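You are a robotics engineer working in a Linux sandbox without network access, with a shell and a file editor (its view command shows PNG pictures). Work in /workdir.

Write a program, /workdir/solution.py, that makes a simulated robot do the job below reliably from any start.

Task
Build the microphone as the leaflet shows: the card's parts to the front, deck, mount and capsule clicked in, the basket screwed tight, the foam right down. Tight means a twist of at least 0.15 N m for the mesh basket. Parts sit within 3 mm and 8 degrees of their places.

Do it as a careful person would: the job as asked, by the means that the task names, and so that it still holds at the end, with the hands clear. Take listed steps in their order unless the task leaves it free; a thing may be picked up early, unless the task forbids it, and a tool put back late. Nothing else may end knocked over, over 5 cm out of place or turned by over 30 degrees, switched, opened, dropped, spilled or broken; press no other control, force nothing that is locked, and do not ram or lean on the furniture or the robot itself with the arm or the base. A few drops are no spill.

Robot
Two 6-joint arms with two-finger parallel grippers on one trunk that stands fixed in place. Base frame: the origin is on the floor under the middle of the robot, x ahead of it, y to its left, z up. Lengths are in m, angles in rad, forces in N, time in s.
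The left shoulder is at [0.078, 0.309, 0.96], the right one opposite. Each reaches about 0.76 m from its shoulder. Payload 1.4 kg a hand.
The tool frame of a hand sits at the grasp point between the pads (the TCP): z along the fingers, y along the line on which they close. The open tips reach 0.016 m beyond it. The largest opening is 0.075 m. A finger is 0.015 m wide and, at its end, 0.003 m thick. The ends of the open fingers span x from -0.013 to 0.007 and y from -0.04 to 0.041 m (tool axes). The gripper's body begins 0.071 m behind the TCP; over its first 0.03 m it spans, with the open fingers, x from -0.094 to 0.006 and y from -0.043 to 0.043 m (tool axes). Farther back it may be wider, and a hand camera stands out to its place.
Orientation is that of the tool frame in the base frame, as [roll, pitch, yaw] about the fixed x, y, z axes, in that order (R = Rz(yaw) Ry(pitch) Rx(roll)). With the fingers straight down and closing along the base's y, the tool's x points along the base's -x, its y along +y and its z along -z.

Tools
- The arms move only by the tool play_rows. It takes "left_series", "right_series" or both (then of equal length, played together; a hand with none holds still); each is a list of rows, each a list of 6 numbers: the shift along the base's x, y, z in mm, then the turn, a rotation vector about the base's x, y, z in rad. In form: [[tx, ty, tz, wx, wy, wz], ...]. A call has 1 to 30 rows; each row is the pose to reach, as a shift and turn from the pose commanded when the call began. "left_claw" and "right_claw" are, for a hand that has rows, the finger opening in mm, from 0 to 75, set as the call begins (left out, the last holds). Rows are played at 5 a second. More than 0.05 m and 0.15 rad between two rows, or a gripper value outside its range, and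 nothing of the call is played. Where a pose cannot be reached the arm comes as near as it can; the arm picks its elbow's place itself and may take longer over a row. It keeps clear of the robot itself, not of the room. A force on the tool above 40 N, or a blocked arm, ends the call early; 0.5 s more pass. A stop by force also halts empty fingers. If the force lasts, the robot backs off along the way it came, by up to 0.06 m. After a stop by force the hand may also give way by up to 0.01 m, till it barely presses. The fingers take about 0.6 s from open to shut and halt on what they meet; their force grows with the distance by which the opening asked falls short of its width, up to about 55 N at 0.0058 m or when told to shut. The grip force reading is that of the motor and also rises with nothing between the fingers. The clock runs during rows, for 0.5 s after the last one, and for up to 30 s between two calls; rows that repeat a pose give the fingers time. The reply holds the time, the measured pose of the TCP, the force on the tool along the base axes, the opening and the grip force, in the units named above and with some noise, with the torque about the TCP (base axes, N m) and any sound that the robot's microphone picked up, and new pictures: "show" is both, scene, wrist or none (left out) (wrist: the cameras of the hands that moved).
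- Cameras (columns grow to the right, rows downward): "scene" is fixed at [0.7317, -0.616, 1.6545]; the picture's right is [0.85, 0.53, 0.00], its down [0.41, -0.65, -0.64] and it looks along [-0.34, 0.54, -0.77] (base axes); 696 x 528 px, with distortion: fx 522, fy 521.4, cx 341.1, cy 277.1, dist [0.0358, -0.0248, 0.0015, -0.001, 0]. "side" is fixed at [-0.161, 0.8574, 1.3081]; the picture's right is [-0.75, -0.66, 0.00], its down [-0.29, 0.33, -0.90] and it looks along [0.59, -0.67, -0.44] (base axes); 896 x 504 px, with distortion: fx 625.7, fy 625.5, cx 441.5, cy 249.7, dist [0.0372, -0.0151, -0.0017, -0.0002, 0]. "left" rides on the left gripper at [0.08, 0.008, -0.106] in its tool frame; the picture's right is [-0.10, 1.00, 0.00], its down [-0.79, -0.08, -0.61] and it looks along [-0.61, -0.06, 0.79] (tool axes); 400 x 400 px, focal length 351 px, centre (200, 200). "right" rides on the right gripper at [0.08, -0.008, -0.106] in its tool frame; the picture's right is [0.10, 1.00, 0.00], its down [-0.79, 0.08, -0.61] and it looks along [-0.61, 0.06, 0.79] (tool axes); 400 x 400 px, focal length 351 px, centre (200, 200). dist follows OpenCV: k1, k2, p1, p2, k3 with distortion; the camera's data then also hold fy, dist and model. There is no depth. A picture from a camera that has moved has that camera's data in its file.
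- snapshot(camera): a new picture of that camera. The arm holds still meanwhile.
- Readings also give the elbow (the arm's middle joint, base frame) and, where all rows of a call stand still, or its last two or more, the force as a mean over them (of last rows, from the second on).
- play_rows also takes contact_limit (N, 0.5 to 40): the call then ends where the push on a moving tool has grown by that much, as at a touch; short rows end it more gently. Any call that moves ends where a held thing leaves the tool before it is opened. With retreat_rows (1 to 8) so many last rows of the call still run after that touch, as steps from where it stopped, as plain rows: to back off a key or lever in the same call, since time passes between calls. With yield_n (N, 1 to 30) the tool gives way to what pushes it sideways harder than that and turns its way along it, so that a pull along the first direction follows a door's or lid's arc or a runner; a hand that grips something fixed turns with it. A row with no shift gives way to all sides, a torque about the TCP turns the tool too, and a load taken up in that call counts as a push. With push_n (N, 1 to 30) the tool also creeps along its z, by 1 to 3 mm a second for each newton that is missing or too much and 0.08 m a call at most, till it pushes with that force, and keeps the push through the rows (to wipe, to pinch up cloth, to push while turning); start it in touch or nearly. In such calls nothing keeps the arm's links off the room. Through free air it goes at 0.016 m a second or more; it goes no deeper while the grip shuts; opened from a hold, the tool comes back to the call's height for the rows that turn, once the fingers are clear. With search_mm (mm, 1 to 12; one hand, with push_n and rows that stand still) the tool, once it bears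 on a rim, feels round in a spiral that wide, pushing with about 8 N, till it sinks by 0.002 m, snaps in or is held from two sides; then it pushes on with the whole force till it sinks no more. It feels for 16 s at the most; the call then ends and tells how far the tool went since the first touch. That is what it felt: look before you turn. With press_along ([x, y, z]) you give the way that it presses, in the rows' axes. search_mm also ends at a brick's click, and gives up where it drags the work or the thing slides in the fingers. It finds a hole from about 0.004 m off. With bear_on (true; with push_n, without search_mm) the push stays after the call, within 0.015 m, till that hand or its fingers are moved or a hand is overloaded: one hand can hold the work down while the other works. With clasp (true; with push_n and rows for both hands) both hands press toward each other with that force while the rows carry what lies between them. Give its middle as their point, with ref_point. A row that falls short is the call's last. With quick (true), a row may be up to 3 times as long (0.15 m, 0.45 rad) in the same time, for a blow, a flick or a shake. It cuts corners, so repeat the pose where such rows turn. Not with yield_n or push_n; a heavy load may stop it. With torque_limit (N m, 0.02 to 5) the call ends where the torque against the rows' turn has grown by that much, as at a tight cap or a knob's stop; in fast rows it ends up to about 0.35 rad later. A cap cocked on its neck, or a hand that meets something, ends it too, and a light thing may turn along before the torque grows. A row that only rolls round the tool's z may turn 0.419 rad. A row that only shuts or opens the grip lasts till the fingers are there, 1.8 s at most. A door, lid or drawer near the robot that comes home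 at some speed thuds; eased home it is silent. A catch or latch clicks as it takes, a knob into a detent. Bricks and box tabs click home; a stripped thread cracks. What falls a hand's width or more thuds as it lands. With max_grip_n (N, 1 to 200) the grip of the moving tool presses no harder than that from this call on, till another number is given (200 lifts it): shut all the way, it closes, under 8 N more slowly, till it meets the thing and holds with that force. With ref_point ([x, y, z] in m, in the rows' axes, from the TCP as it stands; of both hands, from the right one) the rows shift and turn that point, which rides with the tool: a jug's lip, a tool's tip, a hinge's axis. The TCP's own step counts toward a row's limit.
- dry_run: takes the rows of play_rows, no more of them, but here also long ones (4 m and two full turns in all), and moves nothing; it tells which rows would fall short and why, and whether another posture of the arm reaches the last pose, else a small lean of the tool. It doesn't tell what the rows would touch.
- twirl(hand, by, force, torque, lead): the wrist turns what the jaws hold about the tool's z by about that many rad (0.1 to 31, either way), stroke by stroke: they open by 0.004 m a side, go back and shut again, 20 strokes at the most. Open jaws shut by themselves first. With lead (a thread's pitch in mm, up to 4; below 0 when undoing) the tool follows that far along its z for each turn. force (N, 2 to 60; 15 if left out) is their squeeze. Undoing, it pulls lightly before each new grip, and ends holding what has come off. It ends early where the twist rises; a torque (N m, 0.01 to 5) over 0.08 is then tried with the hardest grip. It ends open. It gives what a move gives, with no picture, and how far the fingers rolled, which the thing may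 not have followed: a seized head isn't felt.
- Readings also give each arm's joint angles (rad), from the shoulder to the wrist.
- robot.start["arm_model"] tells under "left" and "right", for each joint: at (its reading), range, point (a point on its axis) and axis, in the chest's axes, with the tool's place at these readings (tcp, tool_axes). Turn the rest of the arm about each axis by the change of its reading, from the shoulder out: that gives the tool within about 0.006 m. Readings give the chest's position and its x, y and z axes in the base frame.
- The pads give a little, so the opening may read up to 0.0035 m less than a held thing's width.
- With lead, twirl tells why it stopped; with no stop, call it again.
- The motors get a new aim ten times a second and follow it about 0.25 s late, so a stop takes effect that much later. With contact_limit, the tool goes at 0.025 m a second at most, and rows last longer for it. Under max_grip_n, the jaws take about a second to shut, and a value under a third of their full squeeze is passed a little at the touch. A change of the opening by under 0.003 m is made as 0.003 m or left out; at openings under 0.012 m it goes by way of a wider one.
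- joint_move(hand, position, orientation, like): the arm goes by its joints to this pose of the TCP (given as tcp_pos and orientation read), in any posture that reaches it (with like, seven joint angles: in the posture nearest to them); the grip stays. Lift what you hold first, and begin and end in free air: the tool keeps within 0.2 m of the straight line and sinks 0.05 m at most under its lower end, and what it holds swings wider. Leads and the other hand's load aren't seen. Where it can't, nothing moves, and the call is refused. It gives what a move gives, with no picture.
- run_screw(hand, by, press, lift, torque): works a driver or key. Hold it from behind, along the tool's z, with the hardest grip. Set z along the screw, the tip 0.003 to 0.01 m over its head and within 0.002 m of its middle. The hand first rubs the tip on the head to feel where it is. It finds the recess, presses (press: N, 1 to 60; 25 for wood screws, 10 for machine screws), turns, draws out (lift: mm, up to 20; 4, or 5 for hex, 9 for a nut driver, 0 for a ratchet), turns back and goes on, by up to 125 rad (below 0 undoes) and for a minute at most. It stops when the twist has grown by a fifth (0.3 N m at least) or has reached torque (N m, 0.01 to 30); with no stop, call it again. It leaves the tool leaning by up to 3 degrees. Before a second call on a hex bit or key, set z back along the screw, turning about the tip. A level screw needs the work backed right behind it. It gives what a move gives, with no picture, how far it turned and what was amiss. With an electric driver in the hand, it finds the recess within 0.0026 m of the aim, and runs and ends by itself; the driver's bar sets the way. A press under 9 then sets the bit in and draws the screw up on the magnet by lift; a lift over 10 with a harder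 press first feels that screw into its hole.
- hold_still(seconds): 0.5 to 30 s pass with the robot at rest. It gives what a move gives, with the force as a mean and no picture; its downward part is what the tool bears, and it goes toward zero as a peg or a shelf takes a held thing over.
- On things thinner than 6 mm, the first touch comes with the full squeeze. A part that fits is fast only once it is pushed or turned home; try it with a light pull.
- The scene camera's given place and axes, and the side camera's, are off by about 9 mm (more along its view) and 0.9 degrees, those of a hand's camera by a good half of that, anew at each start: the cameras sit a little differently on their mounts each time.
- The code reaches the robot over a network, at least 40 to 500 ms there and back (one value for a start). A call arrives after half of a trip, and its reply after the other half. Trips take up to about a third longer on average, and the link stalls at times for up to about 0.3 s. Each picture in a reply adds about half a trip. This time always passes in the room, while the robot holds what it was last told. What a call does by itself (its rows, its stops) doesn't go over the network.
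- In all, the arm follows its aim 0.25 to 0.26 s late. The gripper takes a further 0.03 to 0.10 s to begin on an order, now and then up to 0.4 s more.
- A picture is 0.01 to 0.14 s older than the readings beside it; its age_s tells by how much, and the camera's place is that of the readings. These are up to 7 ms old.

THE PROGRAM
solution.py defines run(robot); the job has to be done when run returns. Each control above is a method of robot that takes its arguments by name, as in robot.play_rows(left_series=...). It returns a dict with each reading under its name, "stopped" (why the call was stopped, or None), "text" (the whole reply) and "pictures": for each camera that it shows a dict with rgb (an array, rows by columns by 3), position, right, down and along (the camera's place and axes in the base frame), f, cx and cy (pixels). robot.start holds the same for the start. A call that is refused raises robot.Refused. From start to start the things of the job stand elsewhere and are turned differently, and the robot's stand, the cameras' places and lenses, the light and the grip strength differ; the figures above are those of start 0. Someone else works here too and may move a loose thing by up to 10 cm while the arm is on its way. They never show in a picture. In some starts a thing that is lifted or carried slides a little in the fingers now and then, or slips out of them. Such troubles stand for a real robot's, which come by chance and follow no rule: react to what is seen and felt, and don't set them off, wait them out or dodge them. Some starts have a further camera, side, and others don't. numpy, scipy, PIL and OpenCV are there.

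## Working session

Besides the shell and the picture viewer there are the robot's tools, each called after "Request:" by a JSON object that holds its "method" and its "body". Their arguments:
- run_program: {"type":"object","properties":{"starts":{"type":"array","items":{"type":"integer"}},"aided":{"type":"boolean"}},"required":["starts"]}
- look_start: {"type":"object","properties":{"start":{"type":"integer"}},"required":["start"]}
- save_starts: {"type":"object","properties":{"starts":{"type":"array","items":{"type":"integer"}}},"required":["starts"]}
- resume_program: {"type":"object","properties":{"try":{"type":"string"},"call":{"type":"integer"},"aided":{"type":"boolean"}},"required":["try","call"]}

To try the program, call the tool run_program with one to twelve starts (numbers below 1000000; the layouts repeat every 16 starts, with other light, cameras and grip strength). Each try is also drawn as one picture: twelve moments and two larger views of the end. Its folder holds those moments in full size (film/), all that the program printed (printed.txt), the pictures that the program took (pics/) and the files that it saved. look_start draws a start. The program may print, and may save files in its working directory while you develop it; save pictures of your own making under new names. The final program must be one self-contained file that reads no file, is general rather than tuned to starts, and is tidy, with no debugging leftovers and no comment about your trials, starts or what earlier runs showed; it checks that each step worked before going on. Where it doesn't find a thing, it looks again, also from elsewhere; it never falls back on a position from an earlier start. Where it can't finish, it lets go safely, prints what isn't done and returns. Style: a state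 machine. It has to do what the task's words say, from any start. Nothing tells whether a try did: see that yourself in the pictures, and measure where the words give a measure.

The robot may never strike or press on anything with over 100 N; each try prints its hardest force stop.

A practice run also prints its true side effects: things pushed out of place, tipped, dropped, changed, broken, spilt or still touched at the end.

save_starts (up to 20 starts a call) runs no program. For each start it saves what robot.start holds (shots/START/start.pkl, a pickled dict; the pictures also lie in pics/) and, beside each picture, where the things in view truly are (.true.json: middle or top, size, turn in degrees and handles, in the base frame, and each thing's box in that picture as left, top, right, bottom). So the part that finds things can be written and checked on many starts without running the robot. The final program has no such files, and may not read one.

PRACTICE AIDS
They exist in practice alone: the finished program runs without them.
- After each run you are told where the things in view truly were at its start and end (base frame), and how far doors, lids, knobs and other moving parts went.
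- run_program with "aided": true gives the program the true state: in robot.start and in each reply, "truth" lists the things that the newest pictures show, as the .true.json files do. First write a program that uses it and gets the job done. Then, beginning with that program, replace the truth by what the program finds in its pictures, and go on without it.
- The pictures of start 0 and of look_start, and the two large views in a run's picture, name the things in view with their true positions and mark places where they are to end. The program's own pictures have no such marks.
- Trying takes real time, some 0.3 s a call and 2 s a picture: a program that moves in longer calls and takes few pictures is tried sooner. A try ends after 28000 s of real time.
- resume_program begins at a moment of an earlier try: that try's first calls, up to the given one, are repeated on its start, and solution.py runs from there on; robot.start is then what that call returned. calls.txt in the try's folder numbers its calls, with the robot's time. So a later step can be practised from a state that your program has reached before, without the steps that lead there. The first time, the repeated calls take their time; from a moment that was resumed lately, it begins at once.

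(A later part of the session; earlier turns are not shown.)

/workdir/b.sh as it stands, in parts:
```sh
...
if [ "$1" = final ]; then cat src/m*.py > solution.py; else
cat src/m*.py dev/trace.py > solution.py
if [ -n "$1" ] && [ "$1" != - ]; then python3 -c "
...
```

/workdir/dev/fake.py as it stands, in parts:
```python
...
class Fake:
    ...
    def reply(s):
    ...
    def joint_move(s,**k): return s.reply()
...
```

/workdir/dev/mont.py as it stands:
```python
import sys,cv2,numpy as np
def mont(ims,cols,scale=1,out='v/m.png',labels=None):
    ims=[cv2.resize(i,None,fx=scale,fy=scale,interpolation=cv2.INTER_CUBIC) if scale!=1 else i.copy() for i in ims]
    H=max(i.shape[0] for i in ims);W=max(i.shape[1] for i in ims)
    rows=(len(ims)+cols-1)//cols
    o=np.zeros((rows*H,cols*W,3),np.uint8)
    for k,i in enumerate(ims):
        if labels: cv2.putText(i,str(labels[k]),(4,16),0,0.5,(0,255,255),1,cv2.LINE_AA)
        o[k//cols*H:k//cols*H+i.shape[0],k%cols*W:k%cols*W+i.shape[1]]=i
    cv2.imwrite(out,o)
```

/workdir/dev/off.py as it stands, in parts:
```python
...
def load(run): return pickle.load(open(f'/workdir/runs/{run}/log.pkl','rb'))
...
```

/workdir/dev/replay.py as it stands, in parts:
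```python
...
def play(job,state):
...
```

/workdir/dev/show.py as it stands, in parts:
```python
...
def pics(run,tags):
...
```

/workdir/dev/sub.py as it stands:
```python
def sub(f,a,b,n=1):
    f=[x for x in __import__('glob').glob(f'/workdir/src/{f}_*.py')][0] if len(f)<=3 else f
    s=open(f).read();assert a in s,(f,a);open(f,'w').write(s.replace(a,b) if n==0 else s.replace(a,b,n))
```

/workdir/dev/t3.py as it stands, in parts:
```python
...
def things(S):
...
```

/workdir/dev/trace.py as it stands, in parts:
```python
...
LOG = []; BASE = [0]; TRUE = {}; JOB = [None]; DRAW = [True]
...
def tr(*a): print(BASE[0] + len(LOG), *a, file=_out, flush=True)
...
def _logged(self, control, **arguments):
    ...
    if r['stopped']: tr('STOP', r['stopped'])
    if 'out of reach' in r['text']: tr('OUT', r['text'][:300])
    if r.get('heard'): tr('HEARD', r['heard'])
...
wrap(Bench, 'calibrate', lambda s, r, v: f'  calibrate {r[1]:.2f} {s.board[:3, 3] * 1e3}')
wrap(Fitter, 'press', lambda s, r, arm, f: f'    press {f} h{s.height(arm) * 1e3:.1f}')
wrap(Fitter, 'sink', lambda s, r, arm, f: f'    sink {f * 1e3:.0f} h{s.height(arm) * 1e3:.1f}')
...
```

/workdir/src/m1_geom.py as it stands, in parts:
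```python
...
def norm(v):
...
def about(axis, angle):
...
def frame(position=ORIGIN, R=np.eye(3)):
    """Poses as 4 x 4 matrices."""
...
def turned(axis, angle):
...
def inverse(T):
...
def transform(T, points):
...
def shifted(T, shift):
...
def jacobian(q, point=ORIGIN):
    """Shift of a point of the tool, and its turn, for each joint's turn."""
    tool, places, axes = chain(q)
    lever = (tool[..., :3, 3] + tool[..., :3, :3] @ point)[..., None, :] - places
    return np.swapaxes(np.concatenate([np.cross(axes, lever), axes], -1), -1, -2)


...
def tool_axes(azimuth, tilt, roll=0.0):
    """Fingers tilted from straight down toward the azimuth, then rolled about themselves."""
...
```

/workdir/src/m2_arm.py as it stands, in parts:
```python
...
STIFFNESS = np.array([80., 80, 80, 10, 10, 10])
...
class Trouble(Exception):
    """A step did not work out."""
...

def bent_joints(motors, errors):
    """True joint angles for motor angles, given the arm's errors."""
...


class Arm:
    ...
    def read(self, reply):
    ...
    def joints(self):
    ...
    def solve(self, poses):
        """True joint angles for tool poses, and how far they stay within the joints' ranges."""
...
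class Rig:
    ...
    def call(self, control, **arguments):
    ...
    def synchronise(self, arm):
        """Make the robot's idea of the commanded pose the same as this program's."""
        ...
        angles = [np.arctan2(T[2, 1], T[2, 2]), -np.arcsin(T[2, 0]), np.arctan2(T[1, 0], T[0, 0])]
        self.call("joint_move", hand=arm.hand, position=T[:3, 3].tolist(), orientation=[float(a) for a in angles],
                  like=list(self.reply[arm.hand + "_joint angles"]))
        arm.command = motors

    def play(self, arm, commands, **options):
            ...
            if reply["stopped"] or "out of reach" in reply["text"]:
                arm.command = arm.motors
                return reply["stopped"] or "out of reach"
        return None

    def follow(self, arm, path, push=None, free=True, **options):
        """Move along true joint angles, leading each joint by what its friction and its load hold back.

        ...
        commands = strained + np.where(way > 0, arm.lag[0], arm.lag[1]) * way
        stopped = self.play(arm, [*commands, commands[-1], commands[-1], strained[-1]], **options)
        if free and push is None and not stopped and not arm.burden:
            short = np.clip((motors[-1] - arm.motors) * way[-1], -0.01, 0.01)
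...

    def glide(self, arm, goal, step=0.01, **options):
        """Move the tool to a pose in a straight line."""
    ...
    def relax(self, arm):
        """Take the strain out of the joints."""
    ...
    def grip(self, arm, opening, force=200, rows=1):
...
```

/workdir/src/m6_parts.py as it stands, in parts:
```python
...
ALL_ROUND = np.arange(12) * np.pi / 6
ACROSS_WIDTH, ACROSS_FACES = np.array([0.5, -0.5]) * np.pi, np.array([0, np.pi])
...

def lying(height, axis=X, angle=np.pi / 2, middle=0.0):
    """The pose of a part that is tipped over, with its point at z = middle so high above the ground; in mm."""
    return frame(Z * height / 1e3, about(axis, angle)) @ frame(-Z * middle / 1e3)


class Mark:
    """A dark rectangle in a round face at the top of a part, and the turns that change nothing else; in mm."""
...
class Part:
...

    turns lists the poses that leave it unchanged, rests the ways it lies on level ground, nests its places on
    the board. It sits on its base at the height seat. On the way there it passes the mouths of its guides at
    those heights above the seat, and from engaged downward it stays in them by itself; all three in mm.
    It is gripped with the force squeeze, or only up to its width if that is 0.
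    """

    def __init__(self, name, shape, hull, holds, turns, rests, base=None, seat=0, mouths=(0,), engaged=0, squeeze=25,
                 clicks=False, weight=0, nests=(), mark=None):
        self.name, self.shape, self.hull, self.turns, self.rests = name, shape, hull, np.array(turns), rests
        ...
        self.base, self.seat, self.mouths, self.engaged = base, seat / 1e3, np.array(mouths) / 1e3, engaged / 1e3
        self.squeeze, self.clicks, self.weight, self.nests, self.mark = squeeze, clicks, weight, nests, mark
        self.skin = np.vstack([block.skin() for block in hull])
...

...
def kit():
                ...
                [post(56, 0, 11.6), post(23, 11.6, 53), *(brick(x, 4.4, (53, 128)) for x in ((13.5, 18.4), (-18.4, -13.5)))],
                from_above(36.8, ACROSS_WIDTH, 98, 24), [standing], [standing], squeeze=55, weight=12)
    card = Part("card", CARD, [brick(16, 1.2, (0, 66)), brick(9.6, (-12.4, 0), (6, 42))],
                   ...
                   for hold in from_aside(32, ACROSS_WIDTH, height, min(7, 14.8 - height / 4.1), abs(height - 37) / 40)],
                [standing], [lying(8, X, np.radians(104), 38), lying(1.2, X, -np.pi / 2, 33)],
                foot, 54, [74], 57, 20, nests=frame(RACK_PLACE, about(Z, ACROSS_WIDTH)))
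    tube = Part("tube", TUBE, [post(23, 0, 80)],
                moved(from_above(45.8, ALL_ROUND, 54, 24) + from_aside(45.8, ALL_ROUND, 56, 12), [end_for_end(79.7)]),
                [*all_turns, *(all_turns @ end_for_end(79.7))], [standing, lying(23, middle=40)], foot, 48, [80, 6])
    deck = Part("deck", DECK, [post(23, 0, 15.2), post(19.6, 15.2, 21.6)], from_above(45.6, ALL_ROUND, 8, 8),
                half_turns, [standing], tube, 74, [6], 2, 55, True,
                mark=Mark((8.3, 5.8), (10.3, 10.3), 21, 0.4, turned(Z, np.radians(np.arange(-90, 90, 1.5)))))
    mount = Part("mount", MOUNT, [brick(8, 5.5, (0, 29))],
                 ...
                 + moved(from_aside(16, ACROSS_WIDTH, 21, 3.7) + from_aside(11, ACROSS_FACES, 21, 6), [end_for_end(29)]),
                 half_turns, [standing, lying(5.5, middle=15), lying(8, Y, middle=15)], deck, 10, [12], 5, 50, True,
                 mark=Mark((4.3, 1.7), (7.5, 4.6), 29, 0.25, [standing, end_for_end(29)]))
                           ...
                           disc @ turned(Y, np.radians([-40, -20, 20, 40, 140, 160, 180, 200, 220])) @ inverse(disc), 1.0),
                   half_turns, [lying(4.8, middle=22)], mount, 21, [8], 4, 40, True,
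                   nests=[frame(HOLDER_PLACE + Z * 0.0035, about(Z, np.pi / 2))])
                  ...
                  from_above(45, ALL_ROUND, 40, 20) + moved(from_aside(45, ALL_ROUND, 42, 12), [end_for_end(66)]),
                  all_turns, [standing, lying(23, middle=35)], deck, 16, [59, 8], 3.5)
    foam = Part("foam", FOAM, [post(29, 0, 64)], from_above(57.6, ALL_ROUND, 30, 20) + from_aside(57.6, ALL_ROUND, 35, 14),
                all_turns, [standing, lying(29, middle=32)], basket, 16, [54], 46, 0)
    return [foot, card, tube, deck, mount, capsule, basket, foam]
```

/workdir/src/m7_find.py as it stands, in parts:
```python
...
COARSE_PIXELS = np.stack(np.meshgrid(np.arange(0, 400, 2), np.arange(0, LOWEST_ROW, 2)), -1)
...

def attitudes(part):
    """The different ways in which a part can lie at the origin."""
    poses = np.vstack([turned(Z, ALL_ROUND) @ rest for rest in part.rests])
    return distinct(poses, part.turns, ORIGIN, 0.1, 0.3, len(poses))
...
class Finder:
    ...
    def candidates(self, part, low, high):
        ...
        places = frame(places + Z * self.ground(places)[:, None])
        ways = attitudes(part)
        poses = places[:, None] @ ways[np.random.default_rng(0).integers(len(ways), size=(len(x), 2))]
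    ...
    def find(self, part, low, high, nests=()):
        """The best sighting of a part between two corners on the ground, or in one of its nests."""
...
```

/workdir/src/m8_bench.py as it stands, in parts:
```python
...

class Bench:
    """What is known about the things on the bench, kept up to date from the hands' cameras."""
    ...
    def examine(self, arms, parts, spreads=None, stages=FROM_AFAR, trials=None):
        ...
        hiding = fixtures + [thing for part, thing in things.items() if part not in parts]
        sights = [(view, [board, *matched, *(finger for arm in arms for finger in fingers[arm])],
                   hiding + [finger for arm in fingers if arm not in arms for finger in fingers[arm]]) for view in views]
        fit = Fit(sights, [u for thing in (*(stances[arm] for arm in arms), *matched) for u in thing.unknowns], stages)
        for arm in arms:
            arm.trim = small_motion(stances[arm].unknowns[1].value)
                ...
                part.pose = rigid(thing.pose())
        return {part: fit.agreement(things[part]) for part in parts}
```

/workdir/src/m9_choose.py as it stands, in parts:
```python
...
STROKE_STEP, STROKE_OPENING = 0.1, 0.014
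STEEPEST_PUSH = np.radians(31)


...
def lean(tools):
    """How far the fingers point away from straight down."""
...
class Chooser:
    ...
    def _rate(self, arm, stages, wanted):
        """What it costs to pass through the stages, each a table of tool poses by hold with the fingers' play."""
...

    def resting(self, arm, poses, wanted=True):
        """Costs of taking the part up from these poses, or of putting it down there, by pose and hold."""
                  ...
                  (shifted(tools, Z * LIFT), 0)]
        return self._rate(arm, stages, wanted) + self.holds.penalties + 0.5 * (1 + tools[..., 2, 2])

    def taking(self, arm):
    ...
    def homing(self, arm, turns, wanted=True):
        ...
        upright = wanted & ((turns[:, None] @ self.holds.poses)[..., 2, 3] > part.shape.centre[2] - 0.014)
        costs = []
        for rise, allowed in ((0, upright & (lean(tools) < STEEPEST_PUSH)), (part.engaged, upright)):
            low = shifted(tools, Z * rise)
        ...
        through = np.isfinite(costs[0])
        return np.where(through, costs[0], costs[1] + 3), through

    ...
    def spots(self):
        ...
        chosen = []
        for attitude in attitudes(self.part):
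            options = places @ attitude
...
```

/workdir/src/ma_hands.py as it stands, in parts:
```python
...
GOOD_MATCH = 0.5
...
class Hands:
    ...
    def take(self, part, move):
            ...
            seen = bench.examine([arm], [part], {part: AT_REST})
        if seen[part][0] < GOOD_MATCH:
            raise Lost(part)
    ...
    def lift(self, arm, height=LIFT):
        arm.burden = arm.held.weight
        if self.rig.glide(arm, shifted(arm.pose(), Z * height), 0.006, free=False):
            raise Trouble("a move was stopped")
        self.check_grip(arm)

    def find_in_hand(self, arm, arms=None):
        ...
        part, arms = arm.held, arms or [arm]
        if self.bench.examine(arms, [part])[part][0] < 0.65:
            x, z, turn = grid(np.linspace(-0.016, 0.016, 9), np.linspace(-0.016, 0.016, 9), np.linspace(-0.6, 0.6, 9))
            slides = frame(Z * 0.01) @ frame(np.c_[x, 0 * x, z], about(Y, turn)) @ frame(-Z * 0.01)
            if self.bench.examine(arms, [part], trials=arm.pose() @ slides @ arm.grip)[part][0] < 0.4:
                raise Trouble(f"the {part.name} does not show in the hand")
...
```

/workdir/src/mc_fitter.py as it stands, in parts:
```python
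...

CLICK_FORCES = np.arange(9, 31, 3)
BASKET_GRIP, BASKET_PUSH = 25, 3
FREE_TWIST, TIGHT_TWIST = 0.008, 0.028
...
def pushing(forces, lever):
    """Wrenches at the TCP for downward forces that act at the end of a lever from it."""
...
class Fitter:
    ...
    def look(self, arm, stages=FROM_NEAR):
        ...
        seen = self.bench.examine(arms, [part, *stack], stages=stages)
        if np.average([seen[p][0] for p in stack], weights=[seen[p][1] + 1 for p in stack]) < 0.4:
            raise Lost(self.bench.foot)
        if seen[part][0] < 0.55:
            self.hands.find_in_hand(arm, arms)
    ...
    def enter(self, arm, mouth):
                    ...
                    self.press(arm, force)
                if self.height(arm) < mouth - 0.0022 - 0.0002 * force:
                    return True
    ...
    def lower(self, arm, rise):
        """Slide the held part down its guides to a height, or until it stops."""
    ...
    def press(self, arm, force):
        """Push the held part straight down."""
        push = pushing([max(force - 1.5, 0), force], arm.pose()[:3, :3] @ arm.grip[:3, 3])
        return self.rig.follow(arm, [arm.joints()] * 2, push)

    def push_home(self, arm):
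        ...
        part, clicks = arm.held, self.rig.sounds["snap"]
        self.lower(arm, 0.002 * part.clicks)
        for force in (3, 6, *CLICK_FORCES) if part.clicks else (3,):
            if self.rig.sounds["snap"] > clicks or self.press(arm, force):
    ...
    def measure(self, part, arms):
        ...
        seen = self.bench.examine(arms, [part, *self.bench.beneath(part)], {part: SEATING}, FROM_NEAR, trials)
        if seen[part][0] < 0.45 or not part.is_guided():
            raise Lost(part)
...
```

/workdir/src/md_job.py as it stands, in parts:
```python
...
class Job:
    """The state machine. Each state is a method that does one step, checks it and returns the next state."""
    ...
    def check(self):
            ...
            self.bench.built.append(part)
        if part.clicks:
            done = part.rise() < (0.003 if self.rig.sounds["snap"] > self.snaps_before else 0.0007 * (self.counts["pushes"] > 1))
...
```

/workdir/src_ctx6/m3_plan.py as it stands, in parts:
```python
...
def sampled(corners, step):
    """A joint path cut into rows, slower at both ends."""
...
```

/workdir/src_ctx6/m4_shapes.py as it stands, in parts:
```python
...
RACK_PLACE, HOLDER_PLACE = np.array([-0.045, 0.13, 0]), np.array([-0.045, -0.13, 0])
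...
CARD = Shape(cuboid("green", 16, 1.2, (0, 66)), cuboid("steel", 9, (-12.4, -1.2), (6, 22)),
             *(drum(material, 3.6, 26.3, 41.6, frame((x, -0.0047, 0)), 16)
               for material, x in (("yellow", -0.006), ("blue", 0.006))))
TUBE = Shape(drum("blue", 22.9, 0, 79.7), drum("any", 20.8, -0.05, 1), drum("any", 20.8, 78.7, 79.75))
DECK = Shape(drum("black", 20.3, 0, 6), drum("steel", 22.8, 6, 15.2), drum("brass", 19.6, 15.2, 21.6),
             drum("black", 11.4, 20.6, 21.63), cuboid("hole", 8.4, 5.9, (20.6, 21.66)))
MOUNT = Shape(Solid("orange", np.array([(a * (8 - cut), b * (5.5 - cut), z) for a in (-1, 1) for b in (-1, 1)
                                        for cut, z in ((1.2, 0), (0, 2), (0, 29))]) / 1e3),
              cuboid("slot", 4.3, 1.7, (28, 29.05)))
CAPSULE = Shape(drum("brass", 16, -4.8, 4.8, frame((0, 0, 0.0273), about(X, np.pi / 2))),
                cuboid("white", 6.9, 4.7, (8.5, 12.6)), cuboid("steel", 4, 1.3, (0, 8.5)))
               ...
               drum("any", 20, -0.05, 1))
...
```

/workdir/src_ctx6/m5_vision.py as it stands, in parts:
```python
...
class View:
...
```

```bash
cd /workdir && python3 - <<'E'
exec(open('dev/sub.py').read())
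# --- resync after stops
sub('m2','''        self.call("joint_move", hand=arm.hand, position=T[:3, 3].tolist(), orientation=[float(a) for a in angles],
                  like=list(self.reply[arm.hand + "_joint angles"]))
        arm.command = motors
''','''        arm.command, arm.burden = motors, 0.0
        self.call("joint_move", hand=arm.hand, position=T[:3, 3].tolist(), orientation=[float(a) for a in angles],
                  like=list(self.reply[arm.hand + "_joint angles"]))
''')
sub('m2','''                arm.command = arm.motors
                return''','''                self.synchronise(arm)
                return''')
sub('m2','''def bent_joints(''','''def compliance(q, point):
    """How far the TCP gives for each newton of an upright force at a point of the tool."""
    return norm(jacobian(q)[..., :3, :] @ (jacobian(q, point)[..., 2, :] / STIFFNESS)[..., None] @ np.ones(1))


def bent_joints(''')
sub('m1','''tool[..., :3, 3] + tool[..., :3, :3] @ point)''','''tool[..., :3, 3] + (tool[..., :3, :3] @ np.asarray(point)[..., None])[..., 0])''')
# --- rests
sub('m6','''def lying(height, axis=X, angle=np.pi / 2, middle=0.0):
    """The pose of a part that is tipped over, with its point at z = middle so high above the ground; in mm."""
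    return frame(Z * height / 1e3, about(axis, angle)) @ frame(-Z * middle / 1e3)
''','''def tipped(shape, angle=90, roll=0):
    """The pose of a shape on the ground at the origin, rolled about its axis and then tipped forward; in degrees."""
    pose = turned(X, np.radians(angle)) @ turned(Z, np.radians(roll)) @ frame(-shape.centre)
    return shifted(pose, -Z * transform(pose, shape.corners)[:, 2].min())
''')
sub('m6','[standing], [lying(8, X, np.radians(104), 38), lying(1.2, X, -np.pi / 2, 33)],','[standing], [tipped(CARD, 104), tipped(CARD, -90)],')
sub('m6','nests=frame(RACK_PLACE, about(Z, ACROSS_WIDTH)))','nests=frame(RACK_PLACE, about(Z, ACROSS_WIDTH)),\n                leans=[tipped(CARD, 90, 58), tipped(CARD, 90, -58)])')
sub('m6','lying(23, middle=40)','tipped(TUBE)')
sub('m6','lying(5.5, middle=15), lying(8, Y, middle=15)','tipped(MOUNT), tipped(MOUNT, 90, 90)')
sub('m6','lying(4.8, middle=22)','tipped(CAPSULE)')
sub('m6','lying(23, middle=35)','tipped(BASKET)')
sub('m6','lying(29, middle=32)','tipped(FOAM)')
sub('m6','''    turns lists the poses that leave it unchanged, rests the ways it lies on level ground, nests its places on
    the board. It sits''','''    turns lists the poses that leave it unchanged, rests the ways it is laid on level ground, leans the other
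    ways it may lie there, nests its places on the board. It sits''')
sub('m6','''    It is gripped with the force squeeze, or only up to its width if that is 0.
''','''    It is gripped with the force squeeze, or only up to its width if that is 0, and clicks in at the force click.
''')
sub('m6','clicks=False, weight=0, nests=(), mark=None):','click=0, weight=0, nests=(), leans=(), mark=None):')
sub('m6','self.squeeze, self.clicks, self.weight, self.nests, self.mark = squeeze, clicks, weight, nests, mark','self.squeeze, self.click, self.weight, self.nests, self.leans, self.mark = squeeze, click, weight, nests, leans, mark')
sub('m6','tube, 74, [6], 2, 55, True,','tube, 74, [6], 2, 55, 24,')
sub('m6','deck, 10, [12], 5, 50, True,','deck, 10, [12], 5, 50, 18,')
sub('m6','mount, 21, [8], 4, 40, True,','mount, 21, [8], 4, 40, 18,')
sub('m6','half_turns, [standing], tube','half_turns, [standing], tube')
sub('m6','weight=12','weight=13.3')
sub('m6','''                mark=Mark((8.3''','''                leans=[tipped(DECK, 180)], mark=Mark((8.3''')
sub('m6','''all_turns, [standing, tipped(FOAM)], basket, 16, [54], 46, 0)''','''all_turns, [standing, tipped(FOAM)], basket, 16, [54], 46, 0)''')
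sub('m7','''def attitudes(part):
    """The different ways in which a part can lie at the origin."""
    poses = np.vstack([turned(Z, ALL_ROUND) @ rest for rest in part.rests])''','''def attitudes(part, rests):
    """The different poses at the origin that these rests of a part come to, turned all round."""
    poses = np.vstack([turned(Z, ALL_ROUND) @ rest for rest in rests])''')
sub('m7','ways = attitudes(part)','ways = attitudes(part, [*part.rests, *part.leans])')
sub('m9','attitudes(self.part)','attitudes(self.part, self.part.rests)')
sub('mc','self.lower(arm, 0.002 * part.clicks)','self.lower(arm, 0.002 if part.click else 0)')
sub('mc','if part.clicks else','if part.click else')
sub('md','if part.clicks:','if part.click:')
# --- compliance
sub('m9','''STEEPEST_PUSH = np.radians(31)
''','''MOST_GIVE = 0.108
''')
sub('m9','''    def resting(self''','''    def _give(self, arm, tools, force):
        """How far the arm gives under a force along the part's axis, as a share of what the robot puts up with."""
        if not force:
            return np.zeros(tools.shape[:-2])
        return force * compliance(arm.solve(tools)[0], inverse(self.holds.poses)[:, :3, 3]) / MOST_GIVE

    def resting(self''')
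sub('m9','''        return self._rate(arm, stages, wanted) + self.holds.penalties + 0.5 * (1 + tools[..., 2, 2])
''','''        give = self._give(arm, tools, 1.35 * self.part.weight)
        return self._rate(arm, stages, wanted & (give < 1)) + self.holds.penalties + 0.5 * (1 + tools[..., 2, 2]) + 2 * give ** 2
''')
sub('m9','''        costs = []
        for rise, allowed in ((0, upright & (lean(tools) < STEEPEST_PUSH)), (part.engaged, upright)):''','''        give, costs = self._give(arm, tools, part.click), []
        for rise, allowed in ((0, upright & (give < 1) & (lean(tools) < 0.75)), (part.engaged, upright)):''')
sub('m9','np.where(through, costs[0], costs[1] + 3)','np.where(through, costs[0] + 2 * give ** 2, costs[1] + 5)')
sub('ma','''        arm.burden = arm.held.weight
        if self.rig.glide(arm, shifted(arm.pose(), Z * height), 0.006, free=False):
            raise Trouble("a move was stopped")
''','''        arm.burden = 1.1 * arm.held.weight
        if self.rig.glide(arm, shifted(arm.pose(), Z * height), 0.006, free=False):
            raise Trouble("a move was stopped")
        arm.burden = arm.held.weight
''')
# --- match
sub('m8','''        return {part: fit.agreement(things[part]) for part in parts}
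''','''        colours = colour_agreement(views, [*matched, board, *sights[0][2], *sights[0][1][1 + len(parts):]])
        return {part: Match(np.sqrt(fit.agreement(thing)[0] * colour), fit.agreement(thing)[1])
                for part, thing, colour in zip(parts, matched, colours)}
''')
sub('m8','''class Bench:''','''class Match(NamedTuple):
    """How well the pictures bear out a thing's edges and colours, from 0 to 1, and how many edge points show."""
    quality: float
    points: int


def colour_agreement(views, things):
    """For each thing, how well the pixels that should show it suit its materials."""
    pixels = COARSE_PIXELS[1::2, 1::2].reshape(-1, 2)
    sums, counts = np.zeros((2, len(things)))
    for view in views:
        _, thing, material, _ = cast(view.rays(pixels), scene_in(view, things))
        hit = thing >= 0
        sums += np.bincount(thing[hit], view.likeness(material[hit], pixels[hit, None])[:, 0], len(things))
        counts += np.bincount(thing[hit], minlength=len(things))
    return sums / np.maximum(counts, 1)


class Bench:''')
sub('m8','''        sights = [(view, [board, *matched, *(finger for arm in arms for finger in fingers[arm])],
                   hiding + [finger for arm in fingers if arm not in arms for finger in fingers[arm]]) for view in views]
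        fit = Fit(sights, [u for thing in (*(stances[arm] for arm in arms), *matched) for u in thing.unknowns], stages)
''','''        hiding += [finger for arm in fingers if arm not in arms for finger in fingers[arm]]
        traced = [*matched, board, *(finger for arm in arms for finger in fingers[arm])]
        unknowns = [u for thing in (*(stances[arm] for arm in arms), *matched) for u in thing.unknowns]
        fit = Fit([(view, traced, hiding) for view in views], unknowns, stages)
''')
sub('m8','''[*matched, board, *sights[0][2], *sights[0][1][1 + len(parts):]]''','traced + hiding')
sub('ma','seen[part][0] <','seen[part].quality <')
sub('ma','[part][0] < 0.65','[part].quality < 0.65')
sub('ma','[part][0] < 0.4:','[part].quality < 0.45:')
sub('ma','[part][0] < GOOD_MATCH','[part].quality < GOOD_MATCH')
sub('mc','''np.average([seen[p][0] for p in stack], weights=[seen[p][1] + 1 for p in stack]) < 0.4''','''np.average([seen[p].quality for p in stack], weights=[seen[p].points + 1 for p in stack]) < GOOD_MATCH''')
sub('mc','if seen[part][0] < 0.55','if seen[part].quality < 0.6')
sub('mc','seen[part][0] < 0.45','seen[part].quality < GOOD_MATCH')
sub('dev/trace.py','''tr('OUT', r['text'][:300])''','''tr('OUT', r['text'][r['text'].find('out of reach'):][:160].split('\\n')[0])''')
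E
python3 - <<'E'
exec(open('/workdir/dev/off.py').read())
F=pickle.load(open('/workdir/cache/found14.pkl','rb'));print(F['card'][2]*[100,100,100,1000],tipped(CARD,90,58)[2]*[100,100,100,1000],tipped(CARD,104)[2]*[100,100,100,1000],[pickle.load(open(f'/workdir/cache/found{k}.pkl','rb'))['card'][2]*[100,100,100,1000] for k in (0,1,5)])
E
export OMP_NUM_THREADS=1; (python3 dev/t14.py "range(0,16,2)" > /tmp/a &  python3 dev/t14.py "range(1,16,2)" >/tmp/b; wait; sort -n /tmp/a /tmp/b)
```

```text
[  0.7  79.3  61.  771.2] [84.8 53.   0.  14.2] [  0.   97.  -24.2  18.1] [array([ -0.1,  97. , -24.2, 786.9]), array([ -0.1,  97. , -24.2, 787.3]), array([  0.1,  97. , -24.3, 787. ])]
 0 foot r0 r10 [ 47 -15  92] [r90] card_ r60* tube r40 deck r40* moun r30 caps r20 [r120] bask_ l90* foam r30 15
 1 foot l40 r20 [48  0 89] [l110] card_ l80* tube l30 deck l30* moun l30 caps r30 bask_ --- foam r40 31
 2 foot r20 l20 [ 40   0 -90] card l30* tube_ l70* deck l20 moun l20 caps_ r62* bask r30 foam r30 3
 3 foot l20 [ 36  -1 -90] card l30* tube r20 deck l10 moun_ l60* caps_ r81* bask r30 foam r30 3
 4 foot r0 [ 38 -15 -90] card r20* tube r30 deck r20 moun r10 caps_ r70* bask r20 foam r20 3
 5 foot l40 r30 [46  4 90] card_ l80* tube_ l60* deck l20 moun l20 caps_ r70* bask_ l60* foam r40 2
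 6 foot l10 [ 41   1 -89] card l30* tube l20 deck l10 moun l20 caps_ r90* bask r30 foam r30 3
 7 foot r40 r20 [48 -4 93] card_ l60* tube r30 deck l30* moun_ l90* caps r30 bask_ r60* foam r30 3
 8 foot r0 r10 [ 40 -15  89] card_ l60* tube r40 deck r30 moun r10 [r82] caps_ r60* bask r30 foam r30 8
 9 foot l30 [40 -8 92] [r80] card_ r60* tube l30 deck l30* moun_ l60* caps r20 bask_ r60* foam r30 6
10 foot r20 [45 -8 90] [r80] card_ r70* tube l40 deck l30* [l50] moun_ r30 caps r20 bask r30 foam r30 12
11 foot l20 [45 -1 91] [l110] card_ l80* tube l30 deck l20 moun l30 caps r30 bask r30 foam r30 6
12 foot [ 57  -9 121] [r60] card_ r70* tube r40 deck r40* [l120] moun_ r80* caps r40* [r100] bask_ r40 foam r40 11
13 foot l20 [39  0 90] [l100] card_ l70* tube_ l60* deck l10 moun l20 caps r20 [r120] bask_ l40 foam l30 12
14 foot r10 [36 -7 89] card_ l30* tube r20 deck r30 moun r20 caps r20 bask_ r60* foam r20 3
15 foot l20 [ 42   2 -92] card l30* tube l30 deck l20 moun_ l80* caps_ r90* [r130] bask_ l40 foam r30 8
```

```bash
cd /workdir && cat > dev/e20.py <<'E'

def run(robot):
    job=Job(robot);rig=job.rig;arm=rig.arms['right']
    rig.synchronise(arm);rig.grip(arm,0)
    tool=frame((.50,-.19,.80),tool_axes(.25,.65))
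    rig.follow(arm,sampled([arm.joints(),arm.solve(shifted(tool,Z*.12))[0],arm.solve(tool)[0]],.03))
    rig.glide(arm,shifted(tool,-Z*.022),free=False)
    def push(leads,tag):
        q=arm.joints();c=compliance(q,Z*.016);F=np.array(leads)/1e3/c;lever=arm.pose()[:3,2]*.016;m=arm.motors
        cmd=m+np.einsum('ij,ni->nj',jacobian(q),pushing(F,lever))/STIFFNESS
        st=rig.play(arm,cmd);r=LOG[-2 if st else -1]['reply']
        print(tag,leads[-1] if len(set(leads))<3 else max(leads),f'c{c*1e3:.1f} F{F.max():.0f}',np.array(r['right_contact_force']),(st or '')[:60],len(LOG[-2 if st else -1]['args']['right_series']),(arm.motors-m)*1e3)
        if st: rig.glide(arm,shifted(tool,-Z*.022),free=False)
        else: rig.relax(arm)
        return st
    for L in (100,110,120,130,140):
        if push([30,60,90]+[L]*10,'hold'): break
    for L in (130,150,175):
        push([35,70,100,(100+L)/2,L,L,(100+L)/2,100,70],'pulse')
    push([35,70,100,125,150]+[150]*20,'long')
    rig.glide(arm,shifted(tool,Z*.05))
E
./b.sh - dev/e20.py
```

```text
(no output)
```

Request:
{"method": "run_program", "body": {"starts": [11]}}

```text
start 11: the program ran to its end; ended at 58 s after 24 calls; force stops 0; side effects: none; picture: runs/023_start11/film.png
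truly, at the start (base frame, m): microphone foot middle [0.502, 0.03, 0.833], turned 75.0 degrees; circuit card middle [0.399, 0.077, 0.774], turned 40.0 degrees; body tube middle [0.556, 0.185, 0.809], turned -117.0 degrees; foam hood middle [0.485, -0.305, 0.792], turned -172.0 degrees; capsule deck middle [0.482, 0.263, 0.78], turned 173.0 degrees; capsule mount middle [0.415, 0.265, 0.783], turned -90.0 degrees; microphone capsule middle [0.415, -0.085, 0.794], turned -90.0 degrees; mesh basket middle [0.505, -0.09, 0.804], turned -90.0 degrees; microphone kit board middle [0.46, 0.045, 0.779], turned -90.0 degrees; cassette deck rewind button middle [0.645, 0.135, 0.826], slid to -0.0 (shut 0.0, open 0.002); cassette deck play button middle [0.645, 0.095, 0.826], slid to -0.0 (shut 0.0, open 0.002); cassette deck power switch middle [0.659, 0.21, 0.835], turned to 0.0 degrees (shut 0.0, open 50.0); cassette deck forward button middle [0.645, 0.055, 0.826], slid to -0.0 (shut 0.0, open 0.002); disc writer verify button middle [0.63, -0.353, 0.802], slid to -0.0 (shut 0.0, open 0.002); drum sampler erase button middle [0.635, -0.525, 0.807], slid to -0.0 (shut 0.0, open 0.002); cassette deck stop button middle [0.645, 0.015, 0.826], slid to -0.0 (shut 0.0, open 0.002)
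truly, at the end (base frame, m): microphone foot middle [0.502, 0.03, 0.833], turned 75.0 degrees; circuit card middle [0.399, 0.077, 0.774], turned 40.0 degrees; body tube middle [0.556, 0.185, 0.809], turned -117.0 degrees; foam hood middle [0.485, -0.305, 0.792], turned -172.0 degrees; capsule deck middle [0.482, 0.263, 0.78], turned 173.0 degrees; capsule mount middle [0.415, 0.265, 0.783], turned -90.0 degrees; microphone capsule middle [0.415, -0.085, 0.794], turned -90.0 degrees; mesh basket middle [0.505, -0.09, 0.804], turned -90.0 degrees; disc writer write button middle [0.63, -0.237, 0.802], slid to -0.0 (shut 0.0, open 0.002); cassette deck input knob middle [0.66, -0.095, 0.831], turned to 162.0 degrees (shut 0.0, open 270.0); disc writer verify button middle [0.63, -0.353, 0.802], slid to -0.0 (shut 0.0, open 0.002); cassette deck dub button middle [0.645, -0.025, 0.826], slid to -0.0 (shut 0.0, open 0.002); disc writer middle [0.71, -0.295, 0.788], turned -90.0 degrees; cassette deck stop button middle [0.645, 0.015, 0.826], slid to -0.0 (shut 0.0, open 0.002); microphone kit board middle [0.46, 0.045, 0.779], turned -90.0 degrees; disc writer lid middle [0.732, -0.295, 0.82], turned to -0.0 degrees (shut 0.0, open 100.0)
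truly, parts that move: cassette deck rewind button slides from 0 (shut) to 2 (open) mm: -0 at the start, -0 to -0 on the way, -0 at the end; cassette deck play button slides from 0 (shut) to 2 (open) mm: -0 at the start, -0 to -0 on the way, -0 at the end; cassette deck power switch turns from 0 (shut) to 50 (open) degrees: 0 at the start, 0 to 0 on the way, 0 at the end; cassette deck forward button slides from 0 (shut) to 2 (open) mm: -0 at the start, -0 to -0 on the way, -0 at the end; disc writer verify button slides from 0 (shut) to 2 (open) mm: -0 at the start, -0 to -0 on the way, -0 at the end; drum sampler erase button slides from 0 (shut) to 2 (open) mm: -0 at the start, -0 to -0 on the way, -0 at the end; cassette deck stop button slides from 0 (shut) to 2 (open) mm: -0 at the start, -0 to -0 on the way, -0 at the end; disc writer write button slides from 0 (shut) to 2 (open) mm: -0 at the start, -0 to -0 on the way, -0 at the end
hold 100 c7.0 F14 [-1.  -0.1 13.1]  13 [-1.3  3.   1.4 12.5 -0.5 -1.5]
hold 110 c7.0 F16 [ 1.7 -0.1 14.4]  13 [ 0.9  2.7  4.  10.3  2.4 -1.4]
hold 120 c7.0 F17 [-0.2 -0.2 16.3]  13 [ 0.7  4.   2.9 11.2  2.  -2.9]
hold 130 c7.0 F19 [ 0.2 -0.8  3. ] stopped in row 13 (right hand): the arm was blocked (hand on 13 [-1.6 -0.4  0.5 -2.5 -0.   0.2]
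pulse 130 c7.0 F19 [-2.2 -0.5 11.3]  9 [-0.2  2.4  1.8  3.8  0.3 -1.9]
pulse 150 c7.0 F21 [-1.  -0.7 10.5]  9 [ 1.   3.2  1.1  4.6  0.  -0.5]
pulse 175 c7.0 F25 [-1.5 -0.6 10.2]  9 [-1.4  3.2  2.4  2.   0.4 -1.5]
long 150 c7.0 F21 [ 0.1 -0.6  3.2] stopped in row 25 (right hand): the arm was blocked (hand on 25 [-0.6  0.1 -1.  -0.   0.   0.6]
```

```bash
cd /workdir && python3 - <<'E'
exec(open('dev/sub.py').read())
sub('m6','leans=[tipped(CARD, 90, 58), tipped(CARD, 90, -58)])','leans=[tipped(CARD, 52), tipped(CARD, 90, 58), tipped(CARD, 90, -58)])')
sub('m9','MOST_GIVE = 0.108','MOST_GIVE = 0.115')
sub('m9','1.35 * self.part.weight','1.15 * self.part.weight')
sub('m9','upright & (give < 1) & (lean(tools) < 0.75)','upright & (lean(tools) < (0.55 if part.click else 0.75))')
sub('m9','costs[0] + 2 * give ** 2, costs[1] + 5','costs[0] + 1.5 * give ** 2, costs[1] + 5')
sub('m2','''        stopped = self.play(arm, [*commands, commands[-1], commands[-1], strained[-1]], **options)
''','''        stopped = self.play(arm, [*commands, commands[-1], commands[-1], *[strained[-1]] * (1 + bool(arm.burden))], **options)
''')
sub('mc','''        """Push the held part straight down."""
        push = pushing([max(force - 1.5, 0), force], arm.pose()[:3, :3] @ arm.grip[:3, 3])
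        return self.rig.follow(arm, [arm.joints()] * 2, push)
''','''        """Push the held part straight down for a moment."""
        forces = force * np.array([0.3, 0.55, 0.75, 0.9, 1, 1, 1, 0.7, 0.35, 0])
        self.rig.follow(arm, [arm.joints()] * len(forces), pushing(forces, arm.pose()[:3, :3] @ arm.grip[:3, 3]))
''')
sub('mc','''        for force in (3, 6, *CLICK_FORCES) if part.click else (3,):
            if self.rig.sounds["snap"] > clicks or self.press(arm, force):
                break
''','''        for force in (6, *np.linspace(part.click, part.click + 8, 3)) if part.click else (4,):
            if self.rig.sounds["snap"] == clicks:
                self.press(arm, force)
''')
sub('mc','CLICK_FORCES = np.arange(9, 31, 3)\n','')
sub('mc','mouth - 0.0022 - 0.0002 * force','mouth - 0.0022 - 0.0001 * force')
sub('dev/trace.py',"f'    press {f} h","f'    press {f:.0f} h")
E
export OMP_NUM_THREADS=1; (python3 dev/t14.py "range(0,16,2)" > /tmp/a &  python3 dev/t14.py "range(1,16,2)" >/tmp/b; wait; sort -n /tmp/a /tmp/b); ./b.sh
```

```text
 0 foot r0 r20 [ 47 -15  92] [r90] card_ r60* tube r40 deck r40* moun r30 caps r20 [r120] bask_ l90* foam r30 14
 1 foot l40 [48  0 89] [l110] card_ l80* tube l30 deck l20 moun l30 caps r30 bask_ --- foam r40 29
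 2 foot r20 l20 [ 40   0 -90] card l30* tube_ l70* deck l20 moun l20 caps_ r62* bask r30 foam r30 2
 3 foot l20 [ 36  -1 -90] card l30* tube r20 deck l10 moun_ l60* caps_ r81* bask r30 foam r30 3
 4 foot r0 [ 38 -15 -90] card r20* tube r30 deck r20 moun r10 caps_ r70* bask r20 foam r20 3
 5 foot l40 r30 [46  4 90] card_ l80* tube_ l60* deck l20 moun l20 caps_ r70* bask_ l60* foam r40 2
 6 foot l20 [ 41   1 -89] card l30* tube l20 deck l20 moun l20 caps_ r90* bask r30 foam r30 3
 7 foot r40 [48 -4 93] card_ l60* tube r30 deck l30 moun_ l90* caps r30 bask_ r60* foam r30 2
 8 foot r0 r10 [ 40 -15  89] card_ l60* tube r40 deck r30 moun r20 [r82] caps_ r60* bask r30 foam r30 8
 9 foot l30 [40 -8 92] [r80] card_ r60* tube l30 deck l20 moun_ l60* caps r20 bask_ r60* foam r30 5
10 foot r20 [45 -8 90] [r80] card_ r70* tube l40 deck l30 [l50] moun_ r30 caps r20 bask r30 foam r30 11
11 foot l20 [45 -1 91] [l110] card_ l80* tube l30 deck l20 moun l30 caps r30 bask r30 foam r30 6
12 foot r30 [ 48 -11  91] [r80] card_ r60* tube l40 deck l40* moun_ l90* caps r20 [r110] bask_ r90* foam r30 9
13 foot l20 [39  0 90] [l100] card_ l70* tube_ l60* deck l10 moun l20 caps r20 [r120] bask_ l40 foam l30 12
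14 foot r10 [36 -7 89] card_ l30* tube r20 deck l20 moun r20 caps r20 bask_ r60* foam r20 3
15 foot l20 [ 42   2 -92] card l30* tube l30 deck l20 moun_ l80* caps_ r90* [r130] bask_ l40 foam r30 8
```

Request:
{"method": "run_program", "body": {"starts": [11], "aided": true}}

```text
start 11: the program ran to its end; ended at 905 s after 340 calls; force stops 0; side effects: none; picture: runs/024_start11/film.png
truly, at the start (base frame, m): microphone foot middle [0.502, 0.03, 0.833], turned 75.0 degrees; circuit card middle [0.399, 0.077, 0.774], turned 40.0 degrees; body tube middle [0.556, 0.185, 0.809], turned -117.0 degrees; foam hood middle [0.485, -0.305, 0.792], turned -172.0 degrees; capsule deck middle [0.482, 0.263, 0.78], turned 173.0 degrees; capsule mount middle [0.415, 0.265, 0.783], turned -90.0 degrees; microphone capsule middle [0.415, -0.085, 0.794], turned -90.0 degrees; mesh basket middle [0.505, -0.09, 0.804], turned -90.0 degrees; microphone kit board middle [0.46, 0.045, 0.779], turned -90.0 degrees; cassette deck rewind button middle [0.645, 0.135, 0.826], slid to -0.0 (shut 0.0, open 0.002); cassette deck play button middle [0.645, 0.095, 0.826], slid to -0.0 (shut 0.0, open 0.002); cassette deck power switch middle [0.659, 0.21, 0.835], turned to 0.0 degrees (shut 0.0, open 50.0); cassette deck forward button middle [0.645, 0.055, 0.826], slid to -0.0 (shut 0.0, open 0.002); disc writer verify button middle [0.63, -0.353, 0.802], slid to -0.0 (shut 0.0, open 0.002); drum sampler erase button middle [0.635, -0.525, 0.807], slid to -0.0 (shut 0.0, open 0.002); cassette deck stop button middle [0.645, 0.015, 0.826], slid to -0.0 (shut 0.0, open 0.002)
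truly, at the end (base frame, m): microphone foot middle [0.451, -0.012, 0.833], turned 90.0 degrees; circuit card middle [0.457, -0.012, 0.856], turned 90.0 degrees; body tube middle [0.451, -0.012, 0.857], turned -176.0 degrees; foam hood middle [0.485, -0.305, 0.792], turned -172.0 degrees; capsule deck middle [0.451, -0.012, 0.902], turned 93.0 degrees; capsule mount middle [0.688, -0.171, 0.765], turned -162.0 degrees; microphone capsule middle [0.415, -0.085, 0.794], turned -90.0 degrees; mesh basket middle [0.5, -0.081, 0.804], turned -103.0 degrees; microphone leaflet middle [0.446, 0.608, 0.893], turned -90.0 degrees; cable tester test button middle [0.642, 0.395, 0.807], slid to -0.0 (shut 0.0, open 0.002); disc writer verify button middle [0.63, -0.353, 0.802], slid to -0.0 (shut 0.0, open 0.002)
truly, parts that move: cassette deck rewind button slides from 0 (shut) to 2 (open) mm: -0 at the start, -0 to -0 on the way, -0 at the end; cassette deck play button slides from 0 (shut) to 2 (open) mm: -0 at the start, -0 to -0 on the way, -0 at the end; cassette deck power switch turns from 0 (shut) to 50 (open) degrees: 0 at the start, 0 to 0 on the way, -0 at the end; cassette deck forward button slides from 0 (shut) to 2 (open) mm: -0 at the start, -0 to -0 on the way, -0 at the end; disc writer verify button slides from 0 (shut) to 2 (open) mm: -0 at the start, -0 to -0 on the way, -0 at the end; drum sampler erase button slides from 0 (shut) to 2 (open) mm: -0 at the start, -0 to -0 on the way, -0 at the end; cassette deck stop button slides from 0 (shut) to 2 (open) mm: -0 at the start, -0 to -0 on the way, -0 at the end; cassette deck dub button slides from 0 (shut) to 2 (open) mm: -0 at the start, -0 to -0 on the way, -0 at the end
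set_down: the card does not show in the hand
push_home: no hand can push the card
check: the mount is not where it was expected
choose: no hand has a way to move the mount
choose: no hand has a way to move the mount
choose: no hand has a way to move the mount
choose: no hand has a way to move the mount
choose: no hand has a way to move the mount
choose: no hand has a way to move the mount
Not done: mount, capsule, basket, foam
```

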